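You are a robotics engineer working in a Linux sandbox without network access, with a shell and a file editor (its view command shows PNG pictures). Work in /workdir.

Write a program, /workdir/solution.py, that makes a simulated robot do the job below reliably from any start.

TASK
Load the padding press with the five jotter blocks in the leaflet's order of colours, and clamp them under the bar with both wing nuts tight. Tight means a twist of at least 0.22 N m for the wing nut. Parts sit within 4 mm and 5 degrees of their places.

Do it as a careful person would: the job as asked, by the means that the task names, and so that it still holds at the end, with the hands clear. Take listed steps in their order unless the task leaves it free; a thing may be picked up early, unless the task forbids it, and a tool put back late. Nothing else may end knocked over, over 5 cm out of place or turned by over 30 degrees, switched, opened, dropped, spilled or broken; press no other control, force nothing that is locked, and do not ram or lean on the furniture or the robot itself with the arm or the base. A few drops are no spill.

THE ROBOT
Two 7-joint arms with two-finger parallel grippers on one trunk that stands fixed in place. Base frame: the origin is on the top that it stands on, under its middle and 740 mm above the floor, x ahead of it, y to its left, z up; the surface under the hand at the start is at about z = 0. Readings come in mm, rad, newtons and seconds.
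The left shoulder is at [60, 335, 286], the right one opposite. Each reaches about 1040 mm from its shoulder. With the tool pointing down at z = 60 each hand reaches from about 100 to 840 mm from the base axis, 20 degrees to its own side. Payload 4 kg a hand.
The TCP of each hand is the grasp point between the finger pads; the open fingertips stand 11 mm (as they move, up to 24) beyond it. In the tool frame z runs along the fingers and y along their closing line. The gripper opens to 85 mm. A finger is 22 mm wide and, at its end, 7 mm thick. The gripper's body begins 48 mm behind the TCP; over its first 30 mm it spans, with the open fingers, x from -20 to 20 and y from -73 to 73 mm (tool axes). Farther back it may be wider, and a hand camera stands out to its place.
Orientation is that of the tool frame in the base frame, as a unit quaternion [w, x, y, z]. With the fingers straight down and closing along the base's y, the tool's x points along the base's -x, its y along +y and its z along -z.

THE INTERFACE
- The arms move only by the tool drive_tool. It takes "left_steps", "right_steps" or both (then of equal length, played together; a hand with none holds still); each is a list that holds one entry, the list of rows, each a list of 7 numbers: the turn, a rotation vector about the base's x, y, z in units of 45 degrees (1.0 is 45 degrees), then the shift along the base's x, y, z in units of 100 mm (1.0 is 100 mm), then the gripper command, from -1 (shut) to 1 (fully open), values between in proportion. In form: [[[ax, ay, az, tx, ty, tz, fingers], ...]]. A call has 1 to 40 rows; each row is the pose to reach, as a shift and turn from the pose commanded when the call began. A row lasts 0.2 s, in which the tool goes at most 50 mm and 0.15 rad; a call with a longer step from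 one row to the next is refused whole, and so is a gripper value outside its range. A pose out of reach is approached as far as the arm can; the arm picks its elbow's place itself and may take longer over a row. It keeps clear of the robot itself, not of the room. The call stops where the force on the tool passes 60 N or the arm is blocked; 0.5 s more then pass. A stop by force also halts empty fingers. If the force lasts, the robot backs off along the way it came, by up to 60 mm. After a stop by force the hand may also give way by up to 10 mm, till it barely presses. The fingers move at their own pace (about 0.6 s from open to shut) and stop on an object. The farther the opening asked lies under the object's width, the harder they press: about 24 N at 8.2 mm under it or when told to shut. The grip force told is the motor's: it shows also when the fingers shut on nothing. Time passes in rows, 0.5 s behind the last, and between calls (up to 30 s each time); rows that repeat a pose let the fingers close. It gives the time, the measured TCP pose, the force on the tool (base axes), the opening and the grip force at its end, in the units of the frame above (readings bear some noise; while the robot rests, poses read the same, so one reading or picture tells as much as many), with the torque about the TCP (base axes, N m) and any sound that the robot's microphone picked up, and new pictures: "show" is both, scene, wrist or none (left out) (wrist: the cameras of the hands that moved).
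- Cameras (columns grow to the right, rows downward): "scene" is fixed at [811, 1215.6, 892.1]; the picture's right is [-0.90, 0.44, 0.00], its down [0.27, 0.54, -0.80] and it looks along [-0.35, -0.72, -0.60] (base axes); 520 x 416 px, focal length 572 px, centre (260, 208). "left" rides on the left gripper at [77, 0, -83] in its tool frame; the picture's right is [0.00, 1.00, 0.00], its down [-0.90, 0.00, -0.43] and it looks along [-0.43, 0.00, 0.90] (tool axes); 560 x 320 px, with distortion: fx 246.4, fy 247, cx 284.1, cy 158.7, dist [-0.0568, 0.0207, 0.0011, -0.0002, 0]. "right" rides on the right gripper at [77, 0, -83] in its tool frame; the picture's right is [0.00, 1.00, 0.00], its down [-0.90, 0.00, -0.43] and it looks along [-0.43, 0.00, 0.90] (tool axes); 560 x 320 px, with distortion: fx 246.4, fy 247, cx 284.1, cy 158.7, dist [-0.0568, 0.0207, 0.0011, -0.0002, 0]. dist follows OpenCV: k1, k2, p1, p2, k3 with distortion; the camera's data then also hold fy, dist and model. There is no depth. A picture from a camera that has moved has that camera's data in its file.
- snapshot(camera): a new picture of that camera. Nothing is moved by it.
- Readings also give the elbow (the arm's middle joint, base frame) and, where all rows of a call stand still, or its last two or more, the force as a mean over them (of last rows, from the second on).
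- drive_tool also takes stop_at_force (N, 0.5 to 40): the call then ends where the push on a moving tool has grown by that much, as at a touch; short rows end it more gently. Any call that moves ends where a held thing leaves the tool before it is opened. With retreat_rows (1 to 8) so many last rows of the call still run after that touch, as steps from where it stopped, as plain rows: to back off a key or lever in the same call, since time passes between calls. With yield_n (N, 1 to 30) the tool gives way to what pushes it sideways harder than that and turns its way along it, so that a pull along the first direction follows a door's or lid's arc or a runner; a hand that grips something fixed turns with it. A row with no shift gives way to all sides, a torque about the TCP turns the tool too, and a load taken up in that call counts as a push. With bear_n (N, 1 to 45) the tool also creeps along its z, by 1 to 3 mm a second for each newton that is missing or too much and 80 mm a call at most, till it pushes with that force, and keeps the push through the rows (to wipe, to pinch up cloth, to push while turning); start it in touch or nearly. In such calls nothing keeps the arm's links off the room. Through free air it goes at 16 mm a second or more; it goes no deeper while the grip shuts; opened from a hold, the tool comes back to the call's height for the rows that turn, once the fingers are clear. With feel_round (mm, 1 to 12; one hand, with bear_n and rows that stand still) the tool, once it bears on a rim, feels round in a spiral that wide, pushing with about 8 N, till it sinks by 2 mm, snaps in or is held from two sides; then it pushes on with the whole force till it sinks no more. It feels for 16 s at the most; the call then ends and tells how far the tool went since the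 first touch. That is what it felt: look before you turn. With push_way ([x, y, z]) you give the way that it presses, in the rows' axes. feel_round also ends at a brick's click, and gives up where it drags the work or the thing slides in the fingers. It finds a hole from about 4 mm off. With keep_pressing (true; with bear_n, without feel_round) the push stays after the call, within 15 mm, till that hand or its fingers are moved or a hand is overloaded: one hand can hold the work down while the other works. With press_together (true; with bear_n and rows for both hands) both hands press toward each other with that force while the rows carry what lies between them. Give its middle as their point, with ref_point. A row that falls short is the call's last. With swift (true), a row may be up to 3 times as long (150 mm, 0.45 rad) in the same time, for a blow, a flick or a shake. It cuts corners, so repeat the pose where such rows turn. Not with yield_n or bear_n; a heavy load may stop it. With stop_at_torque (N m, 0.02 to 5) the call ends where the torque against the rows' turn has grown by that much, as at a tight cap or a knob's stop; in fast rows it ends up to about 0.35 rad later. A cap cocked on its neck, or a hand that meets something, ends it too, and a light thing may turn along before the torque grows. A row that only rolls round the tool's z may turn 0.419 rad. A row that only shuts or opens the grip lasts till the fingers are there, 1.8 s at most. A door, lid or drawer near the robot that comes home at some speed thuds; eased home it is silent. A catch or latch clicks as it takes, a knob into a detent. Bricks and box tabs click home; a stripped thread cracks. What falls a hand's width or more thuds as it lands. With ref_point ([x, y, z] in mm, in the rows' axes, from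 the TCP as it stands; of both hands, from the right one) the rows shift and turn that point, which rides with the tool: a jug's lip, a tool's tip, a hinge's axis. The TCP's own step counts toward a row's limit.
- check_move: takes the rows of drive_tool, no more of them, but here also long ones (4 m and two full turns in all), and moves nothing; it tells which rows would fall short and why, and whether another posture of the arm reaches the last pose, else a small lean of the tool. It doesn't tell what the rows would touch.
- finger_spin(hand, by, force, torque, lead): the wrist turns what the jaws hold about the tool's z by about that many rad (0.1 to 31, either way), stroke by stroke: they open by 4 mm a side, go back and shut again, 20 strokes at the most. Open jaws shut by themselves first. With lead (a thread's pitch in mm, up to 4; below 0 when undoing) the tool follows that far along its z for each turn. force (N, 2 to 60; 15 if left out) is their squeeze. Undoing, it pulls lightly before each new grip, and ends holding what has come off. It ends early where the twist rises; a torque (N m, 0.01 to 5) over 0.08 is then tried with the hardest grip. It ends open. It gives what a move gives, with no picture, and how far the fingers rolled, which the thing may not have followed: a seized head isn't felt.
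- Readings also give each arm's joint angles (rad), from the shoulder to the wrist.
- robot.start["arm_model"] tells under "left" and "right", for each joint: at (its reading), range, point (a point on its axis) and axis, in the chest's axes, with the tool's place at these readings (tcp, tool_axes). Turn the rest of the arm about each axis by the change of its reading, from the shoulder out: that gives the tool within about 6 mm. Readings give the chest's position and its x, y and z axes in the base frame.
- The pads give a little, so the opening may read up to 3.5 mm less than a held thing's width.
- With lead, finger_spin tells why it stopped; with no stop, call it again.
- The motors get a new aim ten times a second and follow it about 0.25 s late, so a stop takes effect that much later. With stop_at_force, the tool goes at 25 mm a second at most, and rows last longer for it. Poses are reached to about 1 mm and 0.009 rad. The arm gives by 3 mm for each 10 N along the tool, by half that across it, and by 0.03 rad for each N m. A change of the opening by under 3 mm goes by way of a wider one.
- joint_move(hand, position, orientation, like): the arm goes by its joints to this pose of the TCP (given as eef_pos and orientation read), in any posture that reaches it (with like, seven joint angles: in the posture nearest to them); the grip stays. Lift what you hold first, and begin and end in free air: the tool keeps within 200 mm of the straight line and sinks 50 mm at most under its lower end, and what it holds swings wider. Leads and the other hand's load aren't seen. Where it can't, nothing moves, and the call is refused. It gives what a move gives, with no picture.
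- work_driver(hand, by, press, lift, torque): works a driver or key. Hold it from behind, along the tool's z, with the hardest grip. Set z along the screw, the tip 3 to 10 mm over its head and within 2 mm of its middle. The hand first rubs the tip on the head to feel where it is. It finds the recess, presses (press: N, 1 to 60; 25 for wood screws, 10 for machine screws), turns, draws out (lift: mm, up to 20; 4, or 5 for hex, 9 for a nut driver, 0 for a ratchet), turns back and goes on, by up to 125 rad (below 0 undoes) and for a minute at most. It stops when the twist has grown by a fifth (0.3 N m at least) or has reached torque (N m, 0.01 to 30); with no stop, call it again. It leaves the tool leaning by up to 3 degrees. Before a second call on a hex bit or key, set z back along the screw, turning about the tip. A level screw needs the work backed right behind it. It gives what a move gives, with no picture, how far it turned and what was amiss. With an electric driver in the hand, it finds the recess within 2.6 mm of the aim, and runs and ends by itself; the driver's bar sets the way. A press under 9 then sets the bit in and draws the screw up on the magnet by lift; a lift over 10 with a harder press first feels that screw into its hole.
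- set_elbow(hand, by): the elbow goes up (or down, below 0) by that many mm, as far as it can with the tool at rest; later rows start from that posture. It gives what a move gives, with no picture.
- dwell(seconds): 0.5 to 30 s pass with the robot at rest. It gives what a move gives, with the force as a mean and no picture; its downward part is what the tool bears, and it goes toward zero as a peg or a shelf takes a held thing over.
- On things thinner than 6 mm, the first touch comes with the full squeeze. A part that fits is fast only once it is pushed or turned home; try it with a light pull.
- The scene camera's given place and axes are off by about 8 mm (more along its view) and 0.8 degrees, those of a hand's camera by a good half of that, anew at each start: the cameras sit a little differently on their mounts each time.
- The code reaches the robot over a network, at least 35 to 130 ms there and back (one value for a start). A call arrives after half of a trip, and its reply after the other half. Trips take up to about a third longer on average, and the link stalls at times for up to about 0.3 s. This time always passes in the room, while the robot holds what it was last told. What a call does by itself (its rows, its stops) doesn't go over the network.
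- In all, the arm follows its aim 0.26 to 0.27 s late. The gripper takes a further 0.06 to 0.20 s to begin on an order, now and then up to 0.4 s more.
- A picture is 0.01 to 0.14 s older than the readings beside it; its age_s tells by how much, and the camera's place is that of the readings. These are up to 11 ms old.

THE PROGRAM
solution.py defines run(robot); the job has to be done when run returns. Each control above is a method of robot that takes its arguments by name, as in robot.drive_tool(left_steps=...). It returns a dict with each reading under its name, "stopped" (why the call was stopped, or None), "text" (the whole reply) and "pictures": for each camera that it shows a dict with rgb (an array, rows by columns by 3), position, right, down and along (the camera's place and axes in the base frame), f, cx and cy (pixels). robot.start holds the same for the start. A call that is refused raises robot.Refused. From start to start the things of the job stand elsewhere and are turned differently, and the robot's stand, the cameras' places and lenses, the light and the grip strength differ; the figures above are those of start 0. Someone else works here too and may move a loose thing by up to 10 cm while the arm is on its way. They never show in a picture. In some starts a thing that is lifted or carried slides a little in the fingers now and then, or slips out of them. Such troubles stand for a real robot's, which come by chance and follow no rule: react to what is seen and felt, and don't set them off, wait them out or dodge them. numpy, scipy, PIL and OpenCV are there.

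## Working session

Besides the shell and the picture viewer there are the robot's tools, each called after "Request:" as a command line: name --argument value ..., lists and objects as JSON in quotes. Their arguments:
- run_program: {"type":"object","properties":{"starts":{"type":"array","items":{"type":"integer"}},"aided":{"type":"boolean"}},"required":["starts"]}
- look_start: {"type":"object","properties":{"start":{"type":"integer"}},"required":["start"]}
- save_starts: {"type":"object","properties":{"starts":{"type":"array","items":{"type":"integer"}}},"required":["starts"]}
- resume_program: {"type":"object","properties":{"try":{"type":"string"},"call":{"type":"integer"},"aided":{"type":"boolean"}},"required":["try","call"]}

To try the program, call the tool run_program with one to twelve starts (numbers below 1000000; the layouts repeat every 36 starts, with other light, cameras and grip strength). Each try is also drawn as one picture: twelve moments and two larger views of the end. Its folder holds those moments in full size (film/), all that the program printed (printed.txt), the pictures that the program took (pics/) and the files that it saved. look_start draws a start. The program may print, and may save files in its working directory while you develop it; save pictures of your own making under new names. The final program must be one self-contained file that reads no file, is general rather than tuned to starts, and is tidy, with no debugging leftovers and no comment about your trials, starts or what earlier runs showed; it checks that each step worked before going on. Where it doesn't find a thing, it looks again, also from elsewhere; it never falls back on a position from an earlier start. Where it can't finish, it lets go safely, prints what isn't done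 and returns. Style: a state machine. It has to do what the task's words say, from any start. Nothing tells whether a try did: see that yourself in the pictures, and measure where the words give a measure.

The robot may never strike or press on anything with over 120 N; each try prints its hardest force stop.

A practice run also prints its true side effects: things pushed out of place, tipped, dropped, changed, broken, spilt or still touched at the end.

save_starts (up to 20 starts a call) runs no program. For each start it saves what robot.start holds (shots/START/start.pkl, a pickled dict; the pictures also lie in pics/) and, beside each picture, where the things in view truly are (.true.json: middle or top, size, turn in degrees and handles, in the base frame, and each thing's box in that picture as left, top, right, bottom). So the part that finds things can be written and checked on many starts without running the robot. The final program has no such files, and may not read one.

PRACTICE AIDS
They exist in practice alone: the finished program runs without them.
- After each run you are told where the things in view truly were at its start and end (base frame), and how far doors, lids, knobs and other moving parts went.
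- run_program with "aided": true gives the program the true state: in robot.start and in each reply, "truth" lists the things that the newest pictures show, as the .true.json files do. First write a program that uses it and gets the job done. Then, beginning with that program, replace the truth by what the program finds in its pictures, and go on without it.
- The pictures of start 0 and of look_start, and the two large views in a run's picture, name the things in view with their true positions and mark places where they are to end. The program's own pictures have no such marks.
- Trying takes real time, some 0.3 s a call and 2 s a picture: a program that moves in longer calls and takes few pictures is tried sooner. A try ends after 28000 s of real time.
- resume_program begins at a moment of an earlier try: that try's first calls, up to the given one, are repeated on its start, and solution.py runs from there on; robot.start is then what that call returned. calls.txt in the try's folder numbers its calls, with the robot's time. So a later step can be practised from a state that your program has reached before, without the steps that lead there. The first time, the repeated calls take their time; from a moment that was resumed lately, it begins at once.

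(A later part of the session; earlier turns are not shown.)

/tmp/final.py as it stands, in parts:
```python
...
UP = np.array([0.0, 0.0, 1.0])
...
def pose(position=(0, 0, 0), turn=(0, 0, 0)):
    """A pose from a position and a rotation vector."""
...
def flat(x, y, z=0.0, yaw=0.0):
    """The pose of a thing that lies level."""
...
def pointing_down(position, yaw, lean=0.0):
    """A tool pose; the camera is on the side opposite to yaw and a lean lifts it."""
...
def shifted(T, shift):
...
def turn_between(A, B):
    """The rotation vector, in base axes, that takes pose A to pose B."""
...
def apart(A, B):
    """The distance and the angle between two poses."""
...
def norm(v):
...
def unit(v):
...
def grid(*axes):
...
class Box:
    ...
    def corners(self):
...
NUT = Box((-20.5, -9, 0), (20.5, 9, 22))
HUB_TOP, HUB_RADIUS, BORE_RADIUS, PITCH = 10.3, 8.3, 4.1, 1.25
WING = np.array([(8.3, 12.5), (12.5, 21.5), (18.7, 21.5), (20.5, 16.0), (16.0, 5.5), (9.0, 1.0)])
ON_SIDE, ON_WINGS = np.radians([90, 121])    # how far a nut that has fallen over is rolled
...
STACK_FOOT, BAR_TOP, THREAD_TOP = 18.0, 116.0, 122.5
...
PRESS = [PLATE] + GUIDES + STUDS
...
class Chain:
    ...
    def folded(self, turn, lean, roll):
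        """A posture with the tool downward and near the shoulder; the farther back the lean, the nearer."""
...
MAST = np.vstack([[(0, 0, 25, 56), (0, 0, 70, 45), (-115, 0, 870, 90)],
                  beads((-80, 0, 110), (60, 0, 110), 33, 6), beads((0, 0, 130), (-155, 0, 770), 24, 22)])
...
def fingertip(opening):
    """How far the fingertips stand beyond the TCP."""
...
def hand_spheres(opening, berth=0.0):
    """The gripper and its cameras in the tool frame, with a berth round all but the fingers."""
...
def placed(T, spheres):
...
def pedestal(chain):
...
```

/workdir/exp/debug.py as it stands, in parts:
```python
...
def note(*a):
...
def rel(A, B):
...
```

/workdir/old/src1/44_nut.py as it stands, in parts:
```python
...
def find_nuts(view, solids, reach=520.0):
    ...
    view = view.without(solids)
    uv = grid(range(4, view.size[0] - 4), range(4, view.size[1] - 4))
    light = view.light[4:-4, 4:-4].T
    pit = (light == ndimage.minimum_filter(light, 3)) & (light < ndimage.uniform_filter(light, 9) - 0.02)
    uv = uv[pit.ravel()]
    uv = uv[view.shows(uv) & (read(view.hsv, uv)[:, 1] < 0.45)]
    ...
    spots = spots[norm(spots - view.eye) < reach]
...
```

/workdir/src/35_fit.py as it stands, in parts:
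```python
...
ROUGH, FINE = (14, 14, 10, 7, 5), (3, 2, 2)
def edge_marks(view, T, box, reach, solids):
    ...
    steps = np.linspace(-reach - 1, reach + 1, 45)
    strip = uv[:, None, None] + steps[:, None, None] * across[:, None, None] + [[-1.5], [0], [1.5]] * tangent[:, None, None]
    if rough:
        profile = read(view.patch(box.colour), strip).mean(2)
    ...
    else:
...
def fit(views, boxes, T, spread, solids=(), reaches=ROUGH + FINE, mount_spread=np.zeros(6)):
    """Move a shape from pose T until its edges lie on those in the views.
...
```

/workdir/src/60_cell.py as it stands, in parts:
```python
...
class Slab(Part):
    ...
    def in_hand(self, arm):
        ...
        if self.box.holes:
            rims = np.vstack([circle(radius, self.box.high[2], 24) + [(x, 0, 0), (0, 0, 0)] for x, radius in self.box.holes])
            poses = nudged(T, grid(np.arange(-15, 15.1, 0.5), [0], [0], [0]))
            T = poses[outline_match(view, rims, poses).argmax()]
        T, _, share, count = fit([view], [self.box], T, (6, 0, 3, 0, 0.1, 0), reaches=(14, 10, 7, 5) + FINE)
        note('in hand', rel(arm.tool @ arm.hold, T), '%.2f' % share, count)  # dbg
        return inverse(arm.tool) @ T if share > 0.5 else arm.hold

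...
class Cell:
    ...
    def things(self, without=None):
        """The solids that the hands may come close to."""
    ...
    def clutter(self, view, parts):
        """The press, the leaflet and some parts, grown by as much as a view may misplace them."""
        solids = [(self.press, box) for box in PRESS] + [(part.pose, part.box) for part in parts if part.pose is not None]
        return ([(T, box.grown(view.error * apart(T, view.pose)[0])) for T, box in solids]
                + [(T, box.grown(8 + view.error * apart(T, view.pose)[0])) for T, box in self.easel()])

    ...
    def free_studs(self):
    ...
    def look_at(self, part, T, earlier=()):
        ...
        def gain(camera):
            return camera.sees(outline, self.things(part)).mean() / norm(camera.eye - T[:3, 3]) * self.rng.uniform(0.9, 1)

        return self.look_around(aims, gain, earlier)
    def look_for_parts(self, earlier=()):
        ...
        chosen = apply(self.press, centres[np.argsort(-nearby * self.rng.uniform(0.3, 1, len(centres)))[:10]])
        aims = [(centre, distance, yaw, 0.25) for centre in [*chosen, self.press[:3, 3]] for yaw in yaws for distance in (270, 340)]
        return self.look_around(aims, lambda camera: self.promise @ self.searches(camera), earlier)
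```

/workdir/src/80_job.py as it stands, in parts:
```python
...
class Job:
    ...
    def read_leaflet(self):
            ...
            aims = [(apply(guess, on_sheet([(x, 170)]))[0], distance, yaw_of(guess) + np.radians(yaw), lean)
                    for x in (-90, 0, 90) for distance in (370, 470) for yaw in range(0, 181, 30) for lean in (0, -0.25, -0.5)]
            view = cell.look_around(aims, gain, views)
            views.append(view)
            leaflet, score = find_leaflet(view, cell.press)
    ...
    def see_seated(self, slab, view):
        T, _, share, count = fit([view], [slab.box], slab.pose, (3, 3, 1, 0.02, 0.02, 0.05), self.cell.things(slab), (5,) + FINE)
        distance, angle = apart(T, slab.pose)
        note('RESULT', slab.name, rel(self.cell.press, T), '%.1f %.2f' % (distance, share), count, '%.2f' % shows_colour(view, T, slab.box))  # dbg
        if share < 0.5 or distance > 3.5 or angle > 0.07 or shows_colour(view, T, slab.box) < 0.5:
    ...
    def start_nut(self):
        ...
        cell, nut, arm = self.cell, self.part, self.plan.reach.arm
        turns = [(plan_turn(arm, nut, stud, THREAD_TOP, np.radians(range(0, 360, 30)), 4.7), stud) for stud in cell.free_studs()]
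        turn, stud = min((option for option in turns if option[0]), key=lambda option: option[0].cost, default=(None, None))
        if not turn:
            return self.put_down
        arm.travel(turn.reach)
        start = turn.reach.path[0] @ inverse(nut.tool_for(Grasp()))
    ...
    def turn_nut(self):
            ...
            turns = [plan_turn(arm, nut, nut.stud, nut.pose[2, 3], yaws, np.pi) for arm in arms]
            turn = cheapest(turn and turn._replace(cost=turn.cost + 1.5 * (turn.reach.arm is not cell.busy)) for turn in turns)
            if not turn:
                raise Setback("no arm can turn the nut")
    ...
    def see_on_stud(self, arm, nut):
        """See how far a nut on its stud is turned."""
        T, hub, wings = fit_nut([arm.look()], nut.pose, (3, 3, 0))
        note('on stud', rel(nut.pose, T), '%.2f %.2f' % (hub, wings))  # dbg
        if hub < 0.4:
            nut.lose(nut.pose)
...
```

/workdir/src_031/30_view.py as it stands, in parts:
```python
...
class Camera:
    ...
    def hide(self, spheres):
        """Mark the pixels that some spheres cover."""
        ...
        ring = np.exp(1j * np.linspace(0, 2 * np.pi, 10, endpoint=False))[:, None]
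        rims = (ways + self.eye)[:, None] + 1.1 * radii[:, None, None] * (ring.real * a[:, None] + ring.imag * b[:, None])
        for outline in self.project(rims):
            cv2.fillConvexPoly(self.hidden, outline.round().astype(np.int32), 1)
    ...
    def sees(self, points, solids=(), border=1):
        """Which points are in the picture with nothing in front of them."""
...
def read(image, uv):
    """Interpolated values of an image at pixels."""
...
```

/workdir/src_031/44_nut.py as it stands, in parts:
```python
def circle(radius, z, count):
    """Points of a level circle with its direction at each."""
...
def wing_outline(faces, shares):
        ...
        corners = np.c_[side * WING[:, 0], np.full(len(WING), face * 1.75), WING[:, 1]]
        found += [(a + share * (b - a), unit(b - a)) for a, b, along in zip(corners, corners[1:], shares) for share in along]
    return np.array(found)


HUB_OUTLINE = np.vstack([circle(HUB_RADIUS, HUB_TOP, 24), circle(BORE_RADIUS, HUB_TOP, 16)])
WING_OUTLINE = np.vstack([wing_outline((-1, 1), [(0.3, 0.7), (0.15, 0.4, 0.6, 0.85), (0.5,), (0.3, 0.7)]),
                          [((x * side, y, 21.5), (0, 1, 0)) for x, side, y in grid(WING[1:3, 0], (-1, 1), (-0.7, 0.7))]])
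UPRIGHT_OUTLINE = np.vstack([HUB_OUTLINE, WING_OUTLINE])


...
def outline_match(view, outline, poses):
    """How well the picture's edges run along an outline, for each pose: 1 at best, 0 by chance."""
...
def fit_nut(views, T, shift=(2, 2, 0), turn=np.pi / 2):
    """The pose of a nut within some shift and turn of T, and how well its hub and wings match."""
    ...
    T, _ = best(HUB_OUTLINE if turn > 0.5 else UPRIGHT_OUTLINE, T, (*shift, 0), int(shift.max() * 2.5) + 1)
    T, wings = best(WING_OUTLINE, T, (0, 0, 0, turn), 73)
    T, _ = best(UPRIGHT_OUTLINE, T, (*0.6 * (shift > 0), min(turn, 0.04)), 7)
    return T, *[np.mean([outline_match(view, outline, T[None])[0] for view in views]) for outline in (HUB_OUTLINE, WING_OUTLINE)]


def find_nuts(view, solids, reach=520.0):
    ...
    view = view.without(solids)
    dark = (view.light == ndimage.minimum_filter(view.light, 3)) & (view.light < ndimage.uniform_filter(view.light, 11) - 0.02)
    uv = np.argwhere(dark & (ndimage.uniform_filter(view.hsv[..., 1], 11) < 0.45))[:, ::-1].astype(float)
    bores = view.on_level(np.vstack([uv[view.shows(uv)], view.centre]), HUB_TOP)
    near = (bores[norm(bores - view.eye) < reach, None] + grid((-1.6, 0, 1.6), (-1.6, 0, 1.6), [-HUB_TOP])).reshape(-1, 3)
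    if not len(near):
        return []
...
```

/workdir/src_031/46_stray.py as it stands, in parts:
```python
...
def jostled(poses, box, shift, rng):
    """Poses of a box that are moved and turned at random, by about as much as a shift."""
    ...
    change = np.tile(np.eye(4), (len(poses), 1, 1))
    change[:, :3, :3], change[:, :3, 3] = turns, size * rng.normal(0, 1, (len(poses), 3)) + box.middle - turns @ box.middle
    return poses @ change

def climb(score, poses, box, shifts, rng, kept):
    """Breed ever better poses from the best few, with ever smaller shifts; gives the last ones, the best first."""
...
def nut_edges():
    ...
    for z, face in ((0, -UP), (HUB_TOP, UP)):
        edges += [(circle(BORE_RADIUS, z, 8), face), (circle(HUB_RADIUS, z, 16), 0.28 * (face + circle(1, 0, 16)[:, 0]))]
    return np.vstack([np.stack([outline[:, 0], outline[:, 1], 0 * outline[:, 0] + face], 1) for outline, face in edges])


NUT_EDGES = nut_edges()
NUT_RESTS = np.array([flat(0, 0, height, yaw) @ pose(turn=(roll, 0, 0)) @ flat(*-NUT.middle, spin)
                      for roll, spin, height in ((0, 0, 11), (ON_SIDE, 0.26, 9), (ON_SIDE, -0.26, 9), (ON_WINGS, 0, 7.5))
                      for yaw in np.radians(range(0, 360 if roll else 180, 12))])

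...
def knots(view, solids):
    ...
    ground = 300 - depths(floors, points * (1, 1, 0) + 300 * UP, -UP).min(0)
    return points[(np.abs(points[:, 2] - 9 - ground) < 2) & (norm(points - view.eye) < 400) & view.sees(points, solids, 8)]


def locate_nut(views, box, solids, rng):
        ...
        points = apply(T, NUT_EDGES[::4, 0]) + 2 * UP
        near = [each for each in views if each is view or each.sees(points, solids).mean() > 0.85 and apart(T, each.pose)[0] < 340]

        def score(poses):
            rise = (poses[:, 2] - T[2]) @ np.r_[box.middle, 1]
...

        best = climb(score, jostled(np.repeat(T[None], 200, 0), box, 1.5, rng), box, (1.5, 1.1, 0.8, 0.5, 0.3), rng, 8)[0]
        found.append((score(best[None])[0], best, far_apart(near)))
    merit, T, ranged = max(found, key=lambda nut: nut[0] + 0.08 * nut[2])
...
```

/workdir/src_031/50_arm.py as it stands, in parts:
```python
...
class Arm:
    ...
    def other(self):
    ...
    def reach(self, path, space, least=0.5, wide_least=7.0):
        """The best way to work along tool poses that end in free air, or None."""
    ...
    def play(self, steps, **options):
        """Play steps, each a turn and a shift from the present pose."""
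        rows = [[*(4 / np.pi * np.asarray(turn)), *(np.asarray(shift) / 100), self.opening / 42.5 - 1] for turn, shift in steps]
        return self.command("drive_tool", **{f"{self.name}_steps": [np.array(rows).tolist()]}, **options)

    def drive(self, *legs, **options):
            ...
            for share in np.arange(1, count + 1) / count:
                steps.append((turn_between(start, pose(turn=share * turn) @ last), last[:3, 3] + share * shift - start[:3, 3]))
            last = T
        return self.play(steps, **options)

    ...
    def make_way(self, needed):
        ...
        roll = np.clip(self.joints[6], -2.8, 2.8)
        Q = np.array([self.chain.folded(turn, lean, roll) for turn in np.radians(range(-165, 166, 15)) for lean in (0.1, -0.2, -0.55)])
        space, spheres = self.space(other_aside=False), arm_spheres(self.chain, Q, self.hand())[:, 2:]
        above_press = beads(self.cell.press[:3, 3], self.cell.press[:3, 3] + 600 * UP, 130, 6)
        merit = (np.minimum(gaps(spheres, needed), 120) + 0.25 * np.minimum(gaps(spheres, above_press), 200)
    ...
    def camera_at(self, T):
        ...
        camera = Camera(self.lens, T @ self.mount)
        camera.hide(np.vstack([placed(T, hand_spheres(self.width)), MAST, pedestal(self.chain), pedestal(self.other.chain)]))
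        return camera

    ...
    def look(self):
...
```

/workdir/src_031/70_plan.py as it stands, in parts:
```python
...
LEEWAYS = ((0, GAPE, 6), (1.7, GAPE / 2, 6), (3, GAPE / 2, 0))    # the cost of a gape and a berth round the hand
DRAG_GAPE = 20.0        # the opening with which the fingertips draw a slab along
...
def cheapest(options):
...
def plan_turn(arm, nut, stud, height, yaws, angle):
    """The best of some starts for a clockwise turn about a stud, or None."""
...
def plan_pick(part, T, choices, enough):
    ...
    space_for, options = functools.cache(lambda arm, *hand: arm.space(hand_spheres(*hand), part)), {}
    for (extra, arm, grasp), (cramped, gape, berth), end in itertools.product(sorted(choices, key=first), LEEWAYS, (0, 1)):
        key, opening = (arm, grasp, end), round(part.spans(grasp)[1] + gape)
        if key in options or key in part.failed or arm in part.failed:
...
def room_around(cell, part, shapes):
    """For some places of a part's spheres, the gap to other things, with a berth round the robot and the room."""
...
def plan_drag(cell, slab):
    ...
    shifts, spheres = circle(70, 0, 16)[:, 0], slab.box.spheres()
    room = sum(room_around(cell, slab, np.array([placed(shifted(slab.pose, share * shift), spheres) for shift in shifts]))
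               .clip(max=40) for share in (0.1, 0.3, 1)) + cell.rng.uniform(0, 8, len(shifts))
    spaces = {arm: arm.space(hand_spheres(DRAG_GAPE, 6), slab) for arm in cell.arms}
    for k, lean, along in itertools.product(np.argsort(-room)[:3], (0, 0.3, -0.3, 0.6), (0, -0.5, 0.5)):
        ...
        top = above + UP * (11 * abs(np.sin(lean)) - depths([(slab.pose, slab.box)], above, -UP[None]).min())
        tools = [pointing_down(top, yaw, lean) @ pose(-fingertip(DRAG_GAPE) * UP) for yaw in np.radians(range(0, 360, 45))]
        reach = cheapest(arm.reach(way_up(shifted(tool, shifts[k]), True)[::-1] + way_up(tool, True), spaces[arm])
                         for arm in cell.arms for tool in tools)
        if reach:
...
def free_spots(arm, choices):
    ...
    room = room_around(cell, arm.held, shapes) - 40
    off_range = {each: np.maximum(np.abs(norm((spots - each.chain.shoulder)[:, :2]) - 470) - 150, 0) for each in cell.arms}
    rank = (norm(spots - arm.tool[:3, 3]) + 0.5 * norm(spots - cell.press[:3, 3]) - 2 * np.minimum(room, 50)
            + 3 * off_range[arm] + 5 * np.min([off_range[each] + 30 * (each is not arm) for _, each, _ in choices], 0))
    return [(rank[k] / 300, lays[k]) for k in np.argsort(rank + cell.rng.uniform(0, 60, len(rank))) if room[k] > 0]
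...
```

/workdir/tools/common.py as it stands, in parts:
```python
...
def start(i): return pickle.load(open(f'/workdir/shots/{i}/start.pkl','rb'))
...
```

```bash
cd /workdir && python3 - <<'EOF'
def sub(f, a, b):
    f = 'src/' + f; s = open(f).read(); assert s.count(a) == 1, (f, a, s.count(a)); open(f, 'w').write(s.replace(a, b))
sub('30_view.py', '''        rims = (ways + self.eye)[:, None] + 1.1 * radii[:, None, None] * (ring.real * a[:, None] + ring.imag * b[:, None])
''', '''        spokes = ring.real * a[:, None] + ring.imag * b[:, None]
        rims = (ways + self.eye)[:, None] + 1.1 * radii[:, None, None] * spokes
''')
sub('35_fit.py', '''    strip = uv[:, None, None] + steps[:, None, None] * across[:, None, None] + [[-1.5], [0], [1.5]] * tangent[:, None, None]
''', '''    strip = (uv[:, None, None] + steps[:, None, None] * across[:, None, None]
             + [[-1.5], [0], [1.5]] * tangent[:, None, None])
''')
sub('42_slab.py', 'T, _, share, count = fit(', 'T, _, share, _ = fit(')
sub('44_nut.py', '''        found += [(a + share * (b - a), unit(b - a)) for a, b, along in zip(corners, corners[1:], shares) for share in along]
''', '''        found += [(a + share * (b - a), unit(b - a))
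                  for a, b, along in zip(corners, corners[1:], shares) for share in along]
''')
sub('44_nut.py', '''                          [((x * side, y, 21.5), (0, 1, 0)) for x, side, y in grid(WING[1:3, 0], (-1, 1), (-0.7, 0.7))]])
''', '''                          [((x * side, y, 21.5), (0, 1, 0))
                           for x, side, y in grid(WING[1:3, 0], (-1, 1), (-0.7, 0.7))]])
''')
sub('44_nut.py', '''    T, wings = best(WING''', '''    T, _ = best(WING''')
sub('44_nut.py', '''    return T, *[np.mean([outline_match(view, outline, T[None])[0] for view in views]) for outline in (HUB_OUTLINE, WING_OUTLINE)]
''', '''    return T, *[np.mean([outline_match(view, outline, T[None])[0] for view in views])
                for outline in (HUB_OUTLINE, WING_OUTLINE)]
''')
sub('44_nut.py', '''    dark = (view.light == ndimage.minimum_filter(view.light, 3)) & (view.light < ndimage.uniform_filter(view.light, 11) - 0.02)
''', '''    light = view.light
    dark = (light == ndimage.minimum_filter(light, 3)) & (light < ndimage.uniform_filter(light, 11) - 0.02)
''')
sub('44_nut.py', '''    near = (bores[norm(bores - view.eye) < reach, None] + grid((-1.6, 0, 1.6), (-1.6, 0, 1.6), [-HUB_TOP])).reshape(-1, 3)
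''', '''    offsets = grid((-1.6, 0, 1.6), (-1.6, 0, 1.6), [-HUB_TOP])
    near = (bores[norm(bores - view.eye) < reach, None] + offsets).reshape(-1, 3)
''')
sub('46_stray.py', '''    change[:, :3, :3], change[:, :3, 3] = turns, size * rng.normal(0, 1, (len(poses), 3)) + box.middle - turns @ box.middle
''', '''    change[:, :3, :3] = turns
    change[:, :3, 3] = size * rng.normal(0, 1, (len(poses), 3)) + box.middle - turns @ box.middle
''')
sub('46_stray.py', '''        edges += [(circle(BORE_RADIUS, z, 8), face), (circle(HUB_RADIUS, z, 16), 0.28 * (face + circle(1, 0, 16)[:, 0]))]
''', '''        edges += [(circle(BORE_RADIUS, z, 8), face),
                  (circle(HUB_RADIUS, z, 16), 0.28 * (face + circle(1, 0, 16)[:, 0]))]
''')
sub('46_stray.py', '''NUT_RESTS = np.array([flat(0, 0, height, yaw) @ pose(turn=(roll, 0, 0)) @ flat(*-NUT.middle, spin)
                      for roll, spin, height in ((0, 0, 11), (ON_SIDE, 0.26, 9), (ON_SIDE, -0.26, 9), (ON_WINGS, 0, 7.5))
''', '''NUT_ATTITUDES = ((0, 0, 11), (ON_SIDE, 0.26, 9), (ON_SIDE, -0.26, 9), (ON_WINGS, 0, 7.5))
NUT_RESTS = np.array([flat(0, 0, height, yaw) @ pose(turn=(roll, 0, 0)) @ flat(*-NUT.middle, spin)
                      for roll, spin, height in NUT_ATTITUDES
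''')
sub('46_stray.py', '''    return points[(np.abs(points[:, 2] - 9 - ground) < 2) & (norm(points - view.eye) < 400) & view.sees(points, solids, 8)]
''', '''    resting = np.abs(points[:, 2] - 9 - ground) < 2
    return points[resting & (norm(points - view.eye) < 400) & view.sees(points, solids, 8)]
''')
sub('46_stray.py', '''        near = [each for each in views if each is view or each.sees(points, solids).mean() > 0.85 and apart(T, each.pose)[0] < 340]
''', '''        near = [each for each in views
                if each is view or each.sees(points, solids).mean() > 0.85 and apart(T, each.pose)[0] < 340]
''')
sub('46_stray.py', '''        best = climb(score, jostled(np.repeat(T[None], 200, 0), box, 1.5, rng), box, (1.5, 1.1, 0.8, 0.5, 0.3), rng, 8)[0]
''', '''        around = jostled(np.repeat(T[None], 200, 0), box, 1.5, rng)
        best = climb(score, around, box, (1.5, 1.1, 0.8, 0.5, 0.3), rng, 8)[0]
''')
sub('50_arm.py', '''        rows = [[*(4 / np.pi * np.asarray(turn)), *(np.asarray(shift) / 100), self.opening / 42.5 - 1] for turn, shift in steps]
''', '''        fingers = self.opening / 42.5 - 1
        rows = [[*(4 / np.pi * np.asarray(turn)), *(np.asarray(shift) / 100), fingers] for turn, shift in steps]
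''')
sub('50_arm.py', '''                steps.append((turn_between(start, pose(turn=share * turn) @ last), last[:3, 3] + share * shift - start[:3, 3]))
''', '''                steps.append((turn_between(start, pose(turn=share * turn) @ last),
                              last[:3, 3] + share * shift - start[:3, 3]))
''')
sub('50_arm.py', '''        Q = np.array([self.chain.folded(turn, lean, roll) for turn in np.radians(range(-165, 166, 15)) for lean in (0.1, -0.2, -0.55)])
''', '''        Q = np.array([self.chain.folded(turn, lean, roll)
                      for turn in np.radians(range(-165, 166, 15)) for lean in (0.1, -0.2, -0.55)])
''')
sub('50_arm.py', '''        camera.hide(np.vstack([placed(T, hand_spheres(self.width)), MAST, pedestal(self.chain), pedestal(self.other.chain)]))
''', '''        hand = placed(T, hand_spheres(self.width))
        camera.hide(np.vstack([hand, MAST, pedestal(self.chain), pedestal(self.other.chain)]))
''')
sub('60_cell.py', '''            rims = np.vstack([circle(radius, self.box.high[2], 24) + [(x, 0, 0), (0, 0, 0)] for x, radius in self.box.holes])
''', '''            rims = np.vstack([circle(radius, self.box.high[2], 24) + [(x, 0, 0), (0, 0, 0)]
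                              for x, radius in self.box.holes])
''')
sub('60_cell.py', '''        T, _, share, count = fit([view], [self.box], T, (6, 0, 3''', '''        T, _, share, _ = fit([view], [self.box], T, (6, 0, 3''')
sub('60_cell.py', '''rel(arm.tool @ arm.hold, T), '%.2f' % share, count)''', '''rel(arm.tool @ arm.hold, T), '%.2f' % share)''')
sub('60_cell.py', '''        solids = [(self.press, box) for box in PRESS] + [(part.pose, part.box) for part in parts if part.pose is not None]
''', '''        solids = [(self.press, box) for box in PRESS]
        solids += [(part.pose, part.box) for part in parts if part.pose is not None]
''')
sub('60_cell.py', '''            return camera.sees(outline, self.things(part)).mean() / norm(camera.eye - T[:3, 3]) * self.rng.uniform(0.9, 1)
''', '''            shown = camera.sees(outline, self.things(part)).mean()
            return shown / norm(camera.eye - T[:3, 3]) * self.rng.uniform(0.9, 1)
''')
sub('60_cell.py', '''        aims = [(centre, distance, yaw, 0.25) for centre in [*chosen, self.press[:3, 3]] for yaw in yaws for distance in (270, 340)]
''', '''        aims = [(centre, distance, yaw, 0.25)
                for centre in [*chosen, self.press[:3, 3]] for yaw in yaws for distance in (270, 340)]
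''')
sub('70_plan.py', '''    for (extra, arm, grasp), (cramped, gape, berth), end in itertools.product(sorted(choices, key=first), LEEWAYS, (0, 1)):
''', '''    trials = itertools.product(sorted(choices, key=first), LEEWAYS, (0, 1))
    for (extra, arm, grasp), (cramped, gape, berth), end in trials:
''')
sub('70_plan.py', '''    room = sum(room_around(cell, slab, np.array([placed(shifted(slab.pose, share * shift), spheres) for shift in shifts]))
               .clip(max=40) for share in (0.1, 0.3, 1)) + cell.rng.uniform(0, 8, len(shifts))
''', '''    stages = [np.array([placed(shifted(slab.pose, share * shift), spheres) for shift in shifts])
              for share in (0.1, 0.3, 1)]
    room = sum(room_around(cell, slab, shapes).clip(max=40) for shapes in stages) + cell.rng.uniform(0, 8, len(shifts))
''')
sub('70_plan.py', '''        tools = [pointing_down(top, yaw, lean) @ pose(-fingertip(DRAG_GAPE) * UP) for yaw in np.radians(range(0, 360, 45))]
''', '''        tools = [pointing_down(top, yaw, lean) @ pose(-fingertip(DRAG_GAPE) * UP)
                 for yaw in np.radians(range(0, 360, 45))]
''')
sub('70_plan.py', '''    off_range = {each: np.maximum(np.abs(norm((spots - each.chain.shoulder)[:, :2]) - 470) - 150, 0) for each in cell.arms}
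''', '''    off_range = {each: np.maximum(np.abs(norm((spots - each.chain.shoulder)[:, :2]) - 470) - 150, 0)
                 for each in cell.arms}
''')
sub('80_job.py', '''                    for x in (-90, 0, 90) for distance in (370, 470) for yaw in range(0, 181, 30) for lean in (0, -0.25, -0.5)]
''', '''                    for x in (-90, 0, 90) for distance in (370, 470)
                    for yaw in range(0, 181, 30) for lean in (0, -0.25, -0.5)]
''')
sub('80_job.py', '''        T, _, share, count = fit([view], [slab.box], slab.pose, (3, 3, 1, 0.02, 0.02, 0.05), self.cell.things(slab), (5,) + FINE)
''', '''        spread = (3, 3, 1, 0.02, 0.02, 0.05)
        T, _, share, _ = fit([view], [slab.box], slab.pose, spread, self.cell.things(slab), (5,) + FINE)
''')
sub('80_job.py', '''(distance, share), count, ''', '''(distance, share), ''')
sub('80_job.py', '''        turns = [(plan_turn(arm, nut, stud, THREAD_TOP, np.radians(range(0, 360, 30)), 4.7), stud) for stud in cell.free_studs()]
        turn, stud = min((option for option in turns if option[0]), key=lambda option: option[0].cost, default=(None, None))
        if not turn:
            return self.put_down
''', '''        yaws = np.radians(range(0, 360, 30))
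        turns = {stud: plan_turn(arm, nut, stud, THREAD_TOP, yaws, 4.7) for stud in cell.free_studs()}
        turn = cheapest(turns.values())
        if not turn:
            return self.put_down
        stud = next(stud for stud in turns if turns[stud] is turn)
''')
sub('80_job.py', '''            turn = cheapest(turn and turn._replace(cost=turn.cost + 1.5 * (turn.reach.arm is not cell.busy)) for turn in turns)
''', '''            turn = cheapest(each._replace(cost=each.cost + 1.5 * (each.reach.arm is not cell.busy))
                            for each in turns if each)
''')
sub('80_job.py', '''        T, hub, wings = fit_nut([arm.look()], nut.pose, (3, 3, 0))
        note('on stud', rel(nut.pose, T), '%.2f %.2f' % (hub, wings))  # dbg
''', '''        T, hub, _ = fit_nut([arm.look()], nut.pose, (3, 3, 0))
        note('on stud', rel(nut.pose, T), '%.2f %.2f' % (hub, _))  # dbg
''')
EOF
tools/final.sh /tmp/final.py; awk 'length > 120 {print NR": "length}' /tmp/final.py; tools/build.sh exp/debug.py; cat tools/brief.sh
```

```text
2273 /tmp/final.py
2365 solution.py
#!/bin/bash
grep -v '^  #\|^known\|take_stock\|== back_off\|== plan_fetch\|== approach\|== pick\|== check_slab\|^refined\|^in hand\|^lowered' /workdir/runs/$1/log.txt | sed 's/\([0-9]\.[0-9][0-9]\)[0-9]*/\1/g; s/^TRUTH.*in press/TRUTH/' | cut -c1-${2:-130}
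```

Request:
run_program --starts '[28,29,30,31,32,33,34,56,57,60,61,71]'

```text
start 28: the program ran to its end; ended at 1111 s after 651 calls; force stops 0; side effects: none; picture: runs/032_start28/film.png
truly, at the start (base frame, mm): jotter block middle [430.0, 161.0, 8.0], turned -37.0 degrees; jotter block middle [191.0, -146.0, 8.0], turned -56.0 degrees; jotter block middle [349.0, 362.0, 8.0], turned -133.0 degrees; jotter block middle [308.0, 582.0, 8.0], turned -49.0 degrees; jotter block middle [177.0, 378.0, 8.0], turned -93.0 degrees; pressing bar middle [187.0, 75.0, 9.0], turned 96.0 degrees; wing nut middle [324.0, -325.0, 11.0], turned -145.0 degrees; wing nut middle [432.0, -53.0, 11.0], turned 86.0 degrees; leaflet middle [611.0, 232.0, 133.0], turned -89.0 degrees; paint brush middle [705.0, 600.0, 8.0], turned -78.0 degrees
truly, at the end (base frame, mm): jotter block middle [273.0, 149.0, 25.0], turned 90.0 degrees; jotter block middle [274.0, 150.0, 41.0], turned 90.0 degrees; jotter block middle [275.0, 151.0, 57.0], turned -90.0 degrees; jotter block middle [274.0, 151.0, 73.0], turned -90.0 degrees; jotter block middle [274.0, 150.0, 89.0], turned -90.0 degrees; pressing bar middle [274.0, 149.0, 106.0], turned -90.0 degrees; wing nut middle [275.0, 230.0, 126.0], turned -11.0 degrees; wing nut middle [275.0, 70.0, 126.0], turned -174.0 degrees; leaflet middle [611.0, 232.0, 133.0], turned -89.0 degrees
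The leaflet's order: blue, green, yellow, orange, pink
Setback: the wing nut slipped out of the fingers.
Done: the blocks are clamped under the bar, and both nuts resist 0.42 N m.
cpu 94 calls 651

start 29: the program ran to its end; ended at 1191 s after 646 calls; force stops 0; side effects: none; picture: runs/032_start29/film.png
truly, at the start (base frame, mm): jotter block middle [360.0, -62.0, 8.0], turned -8.0 degrees; jotter block middle [132.0, -450.0, 8.0], turned -4.0 degrees; jotter block middle [186.0, -9.0, 8.0], turned 65.0 degrees; jotter block middle [406.0, 59.0, 8.0], turned 33.0 degrees; jotter block middle [197.0, 118.0, 8.0], turned 16.0 degrees; pressing bar middle [387.0, -461.0, 9.0], turned -120.0 degrees; wing nut middle [372.0, -223.0, 11.0], turned 159.0 degrees; wing nut middle [186.0, -520.0, 11.0], turned -101.0 degrees; leaflet middle [604.0, -159.0, 133.0], turned -83.0 degrees; paint brush middle [705.0, 200.0, 8.0], turned -78.0 degrees
truly, at the end (base frame, mm): jotter block middle [274.0, -251.0, 25.0], turned -90.0 degrees; jotter block middle [275.0, -250.0, 41.0], turned -90.0 degrees; jotter block middle [276.0, -250.0, 57.0], turned 90.0 degrees; jotter block middle [275.0, -250.0, 73.0], turned 91.0 degrees; jotter block middle [274.0, -251.0, 89.0], turned 90.0 degrees; pressing bar middle [276.0, -251.0, 106.0], turned -90.0 degrees; wing nut middle [275.0, -170.0, 126.0], turned -102.0 degrees; wing nut middle [275.0, -330.0, 126.0], turned -139.0 degrees; leaflet middle [604.0, -159.0, 133.0], turned -83.0 degrees
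The leaflet's order: blue, green, yellow, orange, pink
Setback: the green block does not lie as it did a moment ago.
Done: the blocks are clamped under the bar, and both nuts resist 0.42 N m.
cpu 101 calls 646

start 30: the program ran to its end; ended at 1169 s after 664 calls; force stops 0; side effects: none; picture: runs/032_start30/film.png
truly, at the start (base frame, mm): jotter block middle [290.0, 11.0, 8.0], turned 105.0 degrees; jotter block middle [421.0, -119.0, 8.0], turned 78.0 degrees; jotter block middle [100.0, -129.0, 8.0], turned -46.0 degrees; jotter block middle [144.0, 241.0, 8.0], turned 134.0 degrees; jotter block middle [161.0, 82.0, 8.0], turned 108.0 degrees; pressing bar middle [654.0, -392.0, 9.0], turned 145.0 degrees; wing nut middle [475.0, -579.0, 11.0], turned -19.0 degrees; wing nut middle [435.0, -292.0, 11.0], turned -12.0 degrees; leaflet middle [544.0, 34.0, 133.0], turned -39.0 degrees
truly, at the end (base frame, mm): jotter block middle [302.0, -195.0, 25.0], turned -45.0 degrees; jotter block middle [301.0, -195.0, 41.0], turned 135.0 degrees; jotter block middle [300.0, -194.0, 57.0], turned -45.0 degrees; jotter block middle [302.0, -195.0, 73.0], turned 135.0 degrees; jotter block middle [302.0, -194.0, 89.0], turned 135.0 degrees; pressing bar middle [301.0, -193.0, 106.0], turned 135.0 degrees; wing nut middle [357.0, -251.0, 126.0], turned -56.0 degrees; wing nut middle [244.0, -138.0, 126.0], turned 153.0 degrees; leaflet middle [544.0, 34.0, 133.0], turned -39.0 degrees; paint brush middle [286.0, 428.0, 8.0], turned -33.0 degrees
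The leaflet's order: blue, green, yellow, orange, pink
Done: the blocks are clamped under the bar, and both nuts resist 0.42 N m.
cpu 97 calls 664

start 31: the program ran to its end; ended at 1220 s after 658 calls; force stops 0; side effects: none; picture: runs/032_start31/film.png
truly, at the start (base frame, mm): jotter block middle [340.0, -49.0, 8.0], turned 136.0 degrees; jotter block middle [41.0, -460.0, 8.0], turned -50.0 degrees; jotter block middle [146.0, -43.0, 8.0], turned -92.0 degrees; jotter block middle [328.0, 150.0, 8.0], turned -105.0 degrees; jotter block middle [126.0, 137.0, 8.0], turned -107.0 degrees; pressing bar middle [377.0, -533.0, 9.0], turned 88.0 degrees; wing nut middle [235.0, -675.0, 11.0], turned 141.0 degrees; wing nut middle [429.0, -352.0, 11.0], turned -120.0 degrees; leaflet middle [593.0, -263.0, 133.0], turned -91.0 degrees
truly, at the end (base frame, mm): jotter block middle [275.0, -250.0, 41.0], turned -90.0 degrees; jotter block middle [274.0, -250.0, 57.0], turned -90.0 degrees; jotter block middle [275.0, -251.0, 73.0], turned -90.0 degrees; jotter block middle [276.0, -250.0, 89.0], turned 90.0 degrees; pressing bar middle [276.0, -250.0, 106.0], turned 90.0 degrees; wing nut middle [275.0, -330.0, 126.0], turned -117.0 degrees; wing nut middle [275.0, -170.0, 126.0], turned 86.0 degrees; leaflet middle [593.0, -263.0, 133.0], turned -91.0 degrees
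The leaflet's order: blue, green, yellow, orange, pink
Setback: the bar slipped out of the fingers.
Setback: the wing nut slipped out of the fingers.
Done: the blocks are clamped under the bar, and both nuts resist 0.42 N m.
cpu 123 calls 658

start 32: the program ran to its end; ended at 1218 s after 667 calls; force stops 0; side effects: none; picture: runs/032_start32/film.png
truly, at the start (base frame, mm): jotter block middle [371.0, 72.0, 8.0], turned -45.0 degrees; jotter block middle [201.0, -263.0, 8.0], turned 52.0 degrees; jotter block middle [202.0, 137.0, 8.0], turned 45.0 degrees; jotter block middle [396.0, 352.0, 8.0], turned -112.0 degrees; jotter block middle [71.0, 182.0, 8.0], turned -76.0 degrees; pressing bar middle [129.0, -66.0, 9.0], turned 81.0 degrees; wing nut middle [189.0, -426.0, 11.0], turned 148.0 degrees; wing nut middle [279.0, -397.0, 11.0], turned 18.0 degrees; leaflet middle [572.0, -66.0, 133.0], turned -97.0 degrees; glue bottle middle [655.0, -570.0, 88.0], turned -90.0 degrees; paint brush middle [655.0, 400.0, 8.0], turned -78.0 degrees
truly, at the end (base frame, mm): jotter block middle [225.0, -50.0, 25.0], turned -90.0 degrees; jotter block middle [225.0, -50.0, 41.0], turned 90.0 degrees; jotter block middle [225.0, -49.0, 57.0], turned 90.0 degrees; jotter block middle [226.0, -50.0, 73.0], turned 90.0 degrees; jotter block middle [225.0, -51.0, 89.0], turned -90.0 degrees; pressing bar middle [226.0, -50.0, 106.0], turned 90.0 degrees; wing nut middle [225.0, -130.0, 126.0], turned 165.0 degrees; wing nut middle [225.0, 30.0, 126.0], turned 136.0 degrees; leaflet middle [572.0, -66.0, 133.0], turned -97.0 degrees
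The leaflet's order: blue, green, yellow, orange, pink
Setback: the left camera's views of the press do not agree.
Setback: the green block does not lie as it did a moment ago.
Done: the blocks are clamped under the bar, and both nuts resist 0.42 N m.
cpu 112 calls 667

start 33: the program ran to its end; ended at 1015 s after 563 calls; force stops 0; side effects: none; picture: runs/032_start33/film.png
truly, at the start (base frame, mm): jotter block middle [287.0, 416.0, 8.0], turned -14.0 degrees; jotter block middle [309.0, -85.0, 8.0], turned -96.0 degrees; jotter block middle [169.0, 348.0, 8.0], turned -77.0 degrees; jotter block middle [353.0, 541.0, 8.0], turned 137.0 degrees; jotter block middle [188.0, 594.0, 8.0], turned -20.0 degrees; pressing bar middle [352.0, -270.0, 9.0], turned 99.0 degrees; wing nut middle [176.0, -183.0, 11.0], turned 5.0 degrees; wing nut middle [175.0, 5.0, 11.0], turned -103.0 degrees; leaflet middle [597.0, 242.0, 133.0], turned -90.0 degrees; paint brush middle [705.0, 600.0, 8.0], turned -78.0 degrees
truly, at the end (base frame, mm): jotter block middle [274.0, 150.0, 25.0], turned -90.0 degrees; jotter block middle [275.0, 150.0, 41.0], turned -90.0 degrees; jotter block middle [274.0, 149.0, 57.0], turned -90.0 degrees; jotter block middle [274.0, 150.0, 73.0], turned 90.0 degrees; jotter block middle [273.0, 150.0, 89.0], turned -91.0 degrees; pressing bar middle [274.0, 150.0, 106.0], turned 90.0 degrees; wing nut middle [275.0, 230.0, 126.0], turned 150.0 degrees; wing nut middle [275.0, 70.0, 127.0], turned -122.0 degrees; leaflet middle [597.0, 242.0, 133.0], turned -90.0 degrees
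The leaflet's order: blue, green, yellow, orange, pink
Setback: the orange block slipped out of the fingers.
Done: the blocks are clamped under the bar, and both nuts resist 0.42 N m.
cpu 97 calls 563

start 34: the program ran to its end; ended at 1282 s after 747 calls; force stops 0; side effects: none; picture: runs/032_start34/film.png
truly, at the start (base frame, mm): jotter block middle [341.0, 595.0, 8.0], turned -80.0 degrees; jotter block middle [174.0, 12.0, 8.0], turned -85.0 degrees; jotter block middle [149.0, 236.0, 8.0], turned 97.0 degrees; jotter block middle [303.0, 457.0, 8.0], turned 106.0 degrees; jotter block middle [146.0, 596.0, 8.0], turned -154.0 degrees; pressing bar middle [320.0, -31.0, 9.0], turned -126.0 degrees; wing nut middle [79.0, -70.0, 11.0], turned -147.0 degrees; wing nut middle [202.0, -165.0, 11.0], turned 75.0 degrees; leaflet middle [608.0, 220.0, 133.0], turned -85.0 degrees; paint brush middle [705.0, 700.0, 8.0], turned -78.0 degrees
truly, at the end (base frame, mm): jotter block middle [273.0, 249.0, 25.0], turned -90.0 degrees; jotter block middle [274.0, 250.0, 41.0], turned 90.0 degrees; jotter block middle [275.0, 249.0, 57.0], turned 90.0 degrees; jotter block middle [273.0, 250.0, 73.0], turned -90.0 degrees; jotter block middle [274.0, 249.0, 89.0], turned 90.0 degrees; pressing bar middle [274.0, 250.0, 106.0], turned -90.0 degrees; wing nut middle [275.0, 330.0, 126.0], turned 4.0 degrees; wing nut middle [275.0, 170.0, 126.0], turned -122.0 degrees; leaflet middle [608.0, 220.0, 133.0], turned -85.0 degrees
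The leaflet's order: blue, green, yellow, orange, pink
Setback: the fingers do not get down beside the green block.
Setback: a move was refused: it found no way there; nothing moved.
Done: the blocks are clamped under the bar, and both nuts resist 0.42 N m.
cpu 99 calls 747

start 56: the program ran to its end; ended at 1162 s after 655 calls; force stops 0; side effects: none; picture: runs/032_start56/film.png
truly, at the start (base frame, mm): jotter block middle [379.0, 332.0, 8.0], turned 3.0 degrees; jotter block middle [82.0, -188.0, 8.0], turned -45.0 degrees; jotter block middle [207.0, 428.0, 8.0], turned 50.0 degrees; jotter block middle [472.0, 435.0, 8.0], turned -11.0 degrees; jotter block middle [334.0, 222.0, 8.0], turned -90.0 degrees; pressing bar middle [347.0, -268.0, 9.0], turned -105.0 degrees; wing nut middle [178.0, -229.0, 11.0], turned 154.0 degrees; leaflet middle [559.0, 48.0, 133.0], turned -77.0 degrees
truly, at the end (base frame, mm): jotter block middle [223.0, 100.0, 25.0], turned -90.0 degrees; jotter block middle [223.0, 100.0, 41.0], turned 91.0 degrees; jotter block middle [223.0, 101.0, 57.0], turned -89.0 degrees; jotter block middle [223.0, 100.0, 73.0], turned -89.0 degrees; jotter block middle [223.0, 100.0, 89.0], turned -90.0 degrees; pressing bar middle [224.0, 99.0, 106.0], turned -89.0 degrees; wing nut middle [225.0, 180.0, 126.0], turned 7.0 degrees; wing nut middle [225.0, 20.0, 126.0], turned 172.0 degrees; leaflet middle [559.0, 48.0, 133.0], turned -77.0 degrees
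The leaflet's order: blue, green, yellow, orange, pink
Setback: the yellow block slipped out of the fingers.
Setback: the orange block slipped out of the fingers.
Setback: the orange block slipped out of the fingers.
Done: the blocks are clamped under the bar, and both nuts resist 0.42 N m.
cpu 108 calls 655

start 57: the program ran to its end; ended at 1561 s after 937 calls; force stops 0; side effects: none; picture: runs/032_start57/film.png
truly, at the start (base frame, mm): jotter block middle [399.0, 192.0, 8.0], turned 131.0 degrees; jotter block middle [101.0, -208.0, 8.0], turned -78.0 degrees; jotter block middle [168.0, 82.0, 8.0], turned -83.0 degrees; jotter block middle [285.0, 51.0, 8.0], turned -124.0 degrees; jotter block middle [251.0, 234.0, 8.0], turned -172.0 degrees; pressing bar middle [73.0, -532.0, 9.0], turned -103.0 degrees; wing nut middle [320.0, -530.0, 11.0], turned 18.0 degrees; leaflet middle [559.0, -160.0, 133.0], turned -74.0 degrees; paint brush middle [655.0, 250.0, 8.0], turned -78.0 degrees
truly, at the end (base frame, mm): jotter block middle [224.0, -201.0, 25.0], turned 91.0 degrees; jotter block middle [225.0, -199.0, 41.0], turned -91.0 degrees; jotter block middle [225.0, -200.0, 57.0], turned -91.0 degrees; jotter block middle [226.0, -201.0, 73.0], turned -90.0 degrees; jotter block middle [225.0, -201.0, 89.0], turned -90.0 degrees; pressing bar middle [226.0, -201.0, 106.0], turned 90.0 degrees; wing nut middle [225.0, -280.0, 126.0], turned 28.0 degrees; wing nut middle [225.0, -120.0, 126.0], turned 98.0 degrees; leaflet middle [559.0, -160.0, 133.0], turned -74.0 degrees
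The leaflet's order: blue, green, yellow, orange, pink
Setback: the bar slipped out of the fingers.
Setback: the wing nut slipped out of the fingers.
Done: the blocks are clamped under the bar, and both nuts resist 0.42 N m.
cpu 119 calls 937

start 60: the program ran to its end; ended at 1071 s after 559 calls; force stops 0; side effects: none; picture: runs/032_start60/film.png
truly, at the start (base frame, mm): jotter block middle [428.0, 104.0, 8.0], turned 109.0 degrees; jotter block middle [272.0, -147.0, 8.0], turned 73.0 degrees; jotter block middle [148.0, 135.0, 8.0], turned 90.0 degrees; jotter block middle [430.0, 315.0, 8.0], turned 175.0 degrees; jotter block middle [275.0, 344.0, 8.0], turned -151.0 degrees; pressing bar middle [168.0, -202.0, 9.0], turned -86.0 degrees; wing nut middle [374.0, -193.0, 11.0], turned 53.0 degrees; wing nut middle [268.0, -250.0, 11.0], turned 62.0 degrees; leaflet middle [624.0, 198.0, 133.0], turned -85.0 degrees; paint brush middle [705.0, 600.0, 8.0], turned -78.0 degrees
truly, at the end (base frame, mm): jotter block middle [275.0, 149.0, 25.0], turned 90.0 degrees; jotter block middle [275.0, 151.0, 41.0], turned 90.0 degrees; jotter block middle [275.0, 150.0, 57.0], turned 90.0 degrees; jotter block middle [275.0, 149.0, 73.0], turned 90.0 degrees; jotter block middle [275.0, 150.0, 89.0], turned -90.0 degrees; pressing bar middle [275.0, 150.0, 106.0], turned -90.0 degrees; wing nut middle [275.0, 70.0, 127.0], turned 61.0 degrees; wing nut middle [275.0, 230.0, 126.0], turned -29.0 degrees; leaflet middle [624.0, 198.0, 133.0], turned -85.0 degrees
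The leaflet's order: blue, green, yellow, orange, pink
Setback: the wing nut slipped out of the fingers.
Setback: a move was refused: it found no way there; nothing moved.
Done: the blocks are clamped under the bar, and both nuts resist 0.42 N m.
cpu 96 calls 559

start 61: the program ran to its end; ended at 1769 s after 585 calls; force stops 0; side effects: press nut on the floor; picture: runs/032_start61/film.png
truly, at the start (base frame, mm): jotter block middle [371.0, -56.0, 8.0], turned -17.0 degrees; jotter block middle [99.0, 204.0, 8.0], turned 96.0 degrees; jotter block middle [518.0, 144.0, 8.0], turned 34.0 degrees; jotter block middle [618.0, -7.0, 8.0], turned 89.0 degrees; jotter block middle [527.0, 285.0, 8.0], turned 120.0 degrees; pressing bar middle [10.0, -120.0, 9.0], turned -172.0 degrees; wing nut middle [83.0, 105.0, 11.0], turned -119.0 degrees; wing nut middle [-61.0, 74.0, 11.0], turned -30.0 degrees; leaflet middle [364.0, -270.0, 133.0], turned -176.0 degrees
truly, at the end (base frame, mm): jotter block middle [301.0, 76.0, 26.0], turned 0.0 degrees; jotter block middle [300.0, 76.0, 42.0], turned 0.0 degrees; jotter block middle [300.0, 76.0, 58.0], turned 0.0 degrees; jotter block middle [300.0, 77.0, 74.0], turned 180.0 degrees; jotter block middle [301.0, 75.0, 90.0], turned 0.0 degrees; pressing bar middle [300.0, 74.0, 107.0], turned 180.0 degrees; wing nut middle [380.0, 75.0, 129.0], turned -179.0 degrees; glue bottle middle [-220.0, -355.0, 88.0], turned -180.0 degrees; leaflet middle [364.0, -270.0, 133.0], turned -176.0 degrees
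The leaflet's order: blue, green, yellow, orange, pink
Setback: the right arm finds no way.
Setback: the wing nut slipped out of the fingers.
Setback: the right arm finds no way.
Setback: the fingers do not get down beside the wing nut.
Setback: the wing nut slipped out of the fingers.
Setback: the right arm finds no way.
Setback: the fingers did not close on the wing nut.
Setback: the wing nut slipped out of the fingers.
Setback: the wing nut is not to be found.
Setback: no viewpoint can be reached.
Setback: the wing nut is not to be found.
Setback: the wing nut is not to be found.
Setback: the wing nut is not to be found.
Not done: the wing nut is not in its place; a wing nut is not tight on the bar.
cpu 534 calls 585

start 71: the program ran to its end; ended at 1321 s after 702 calls; force stops 0; side effects: none; picture: runs/032_start71/film.png
truly, at the start (base frame, mm): jotter block middle [179.0, -62.0, 8.0], turned 39.0 degrees; jotter block middle [175.0, -301.0, 8.0], turned 119.0 degrees; jotter block middle [47.0, -189.0, 8.0], turned -102.0 degrees; jotter block middle [174.0, 189.0, 8.0], turned 101.0 degrees; jotter block middle [146.0, 24.0, 8.0], turned -134.0 degrees; pressing bar middle [604.0, -362.0, 9.0], turned -136.0 degrees; wing nut middle [399.0, -526.0, 11.0], turned 165.0 degrees; wing nut middle [377.0, -413.0, 11.0], turned 178.0 degrees; leaflet middle [449.0, -58.0, 133.0], turned -44.0 degrees
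truly, at the end (base frame, mm): jotter block middle [300.0, -195.0, 25.0], turned 135.0 degrees; jotter block middle [300.0, -195.0, 41.0], turned -45.0 degrees; jotter block middle [301.0, -194.0, 57.0], turned 135.0 degrees; jotter block middle [301.0, -194.0, 73.0], turned 135.0 degrees; jotter block middle [301.0, -194.0, 89.0], turned 135.0 degrees; pressing bar middle [302.0, -194.0, 106.0], turned -45.0 degrees; wing nut middle [357.0, -251.0, 126.0], turned -77.0 degrees; wing nut middle [244.0, -138.0, 126.0], turned -37.0 degrees; leaflet middle [449.0, -58.0, 133.0], turned -44.0 degrees; paint brush middle [286.0, 428.0, 8.0], turned -33.0 degrees
The leaflet's order: blue, green, yellow, orange, pink
Setback: the blue block slipped out of the fingers.
Setback: the blue block slipped out of the fingers.
Setback: the green block slipped out of the fingers.
Setback: the green block slipped out of the fingers.
Done: the blocks are clamped under the bar, and both nuts resist 0.42 N m.
cpu 132 calls 702
```

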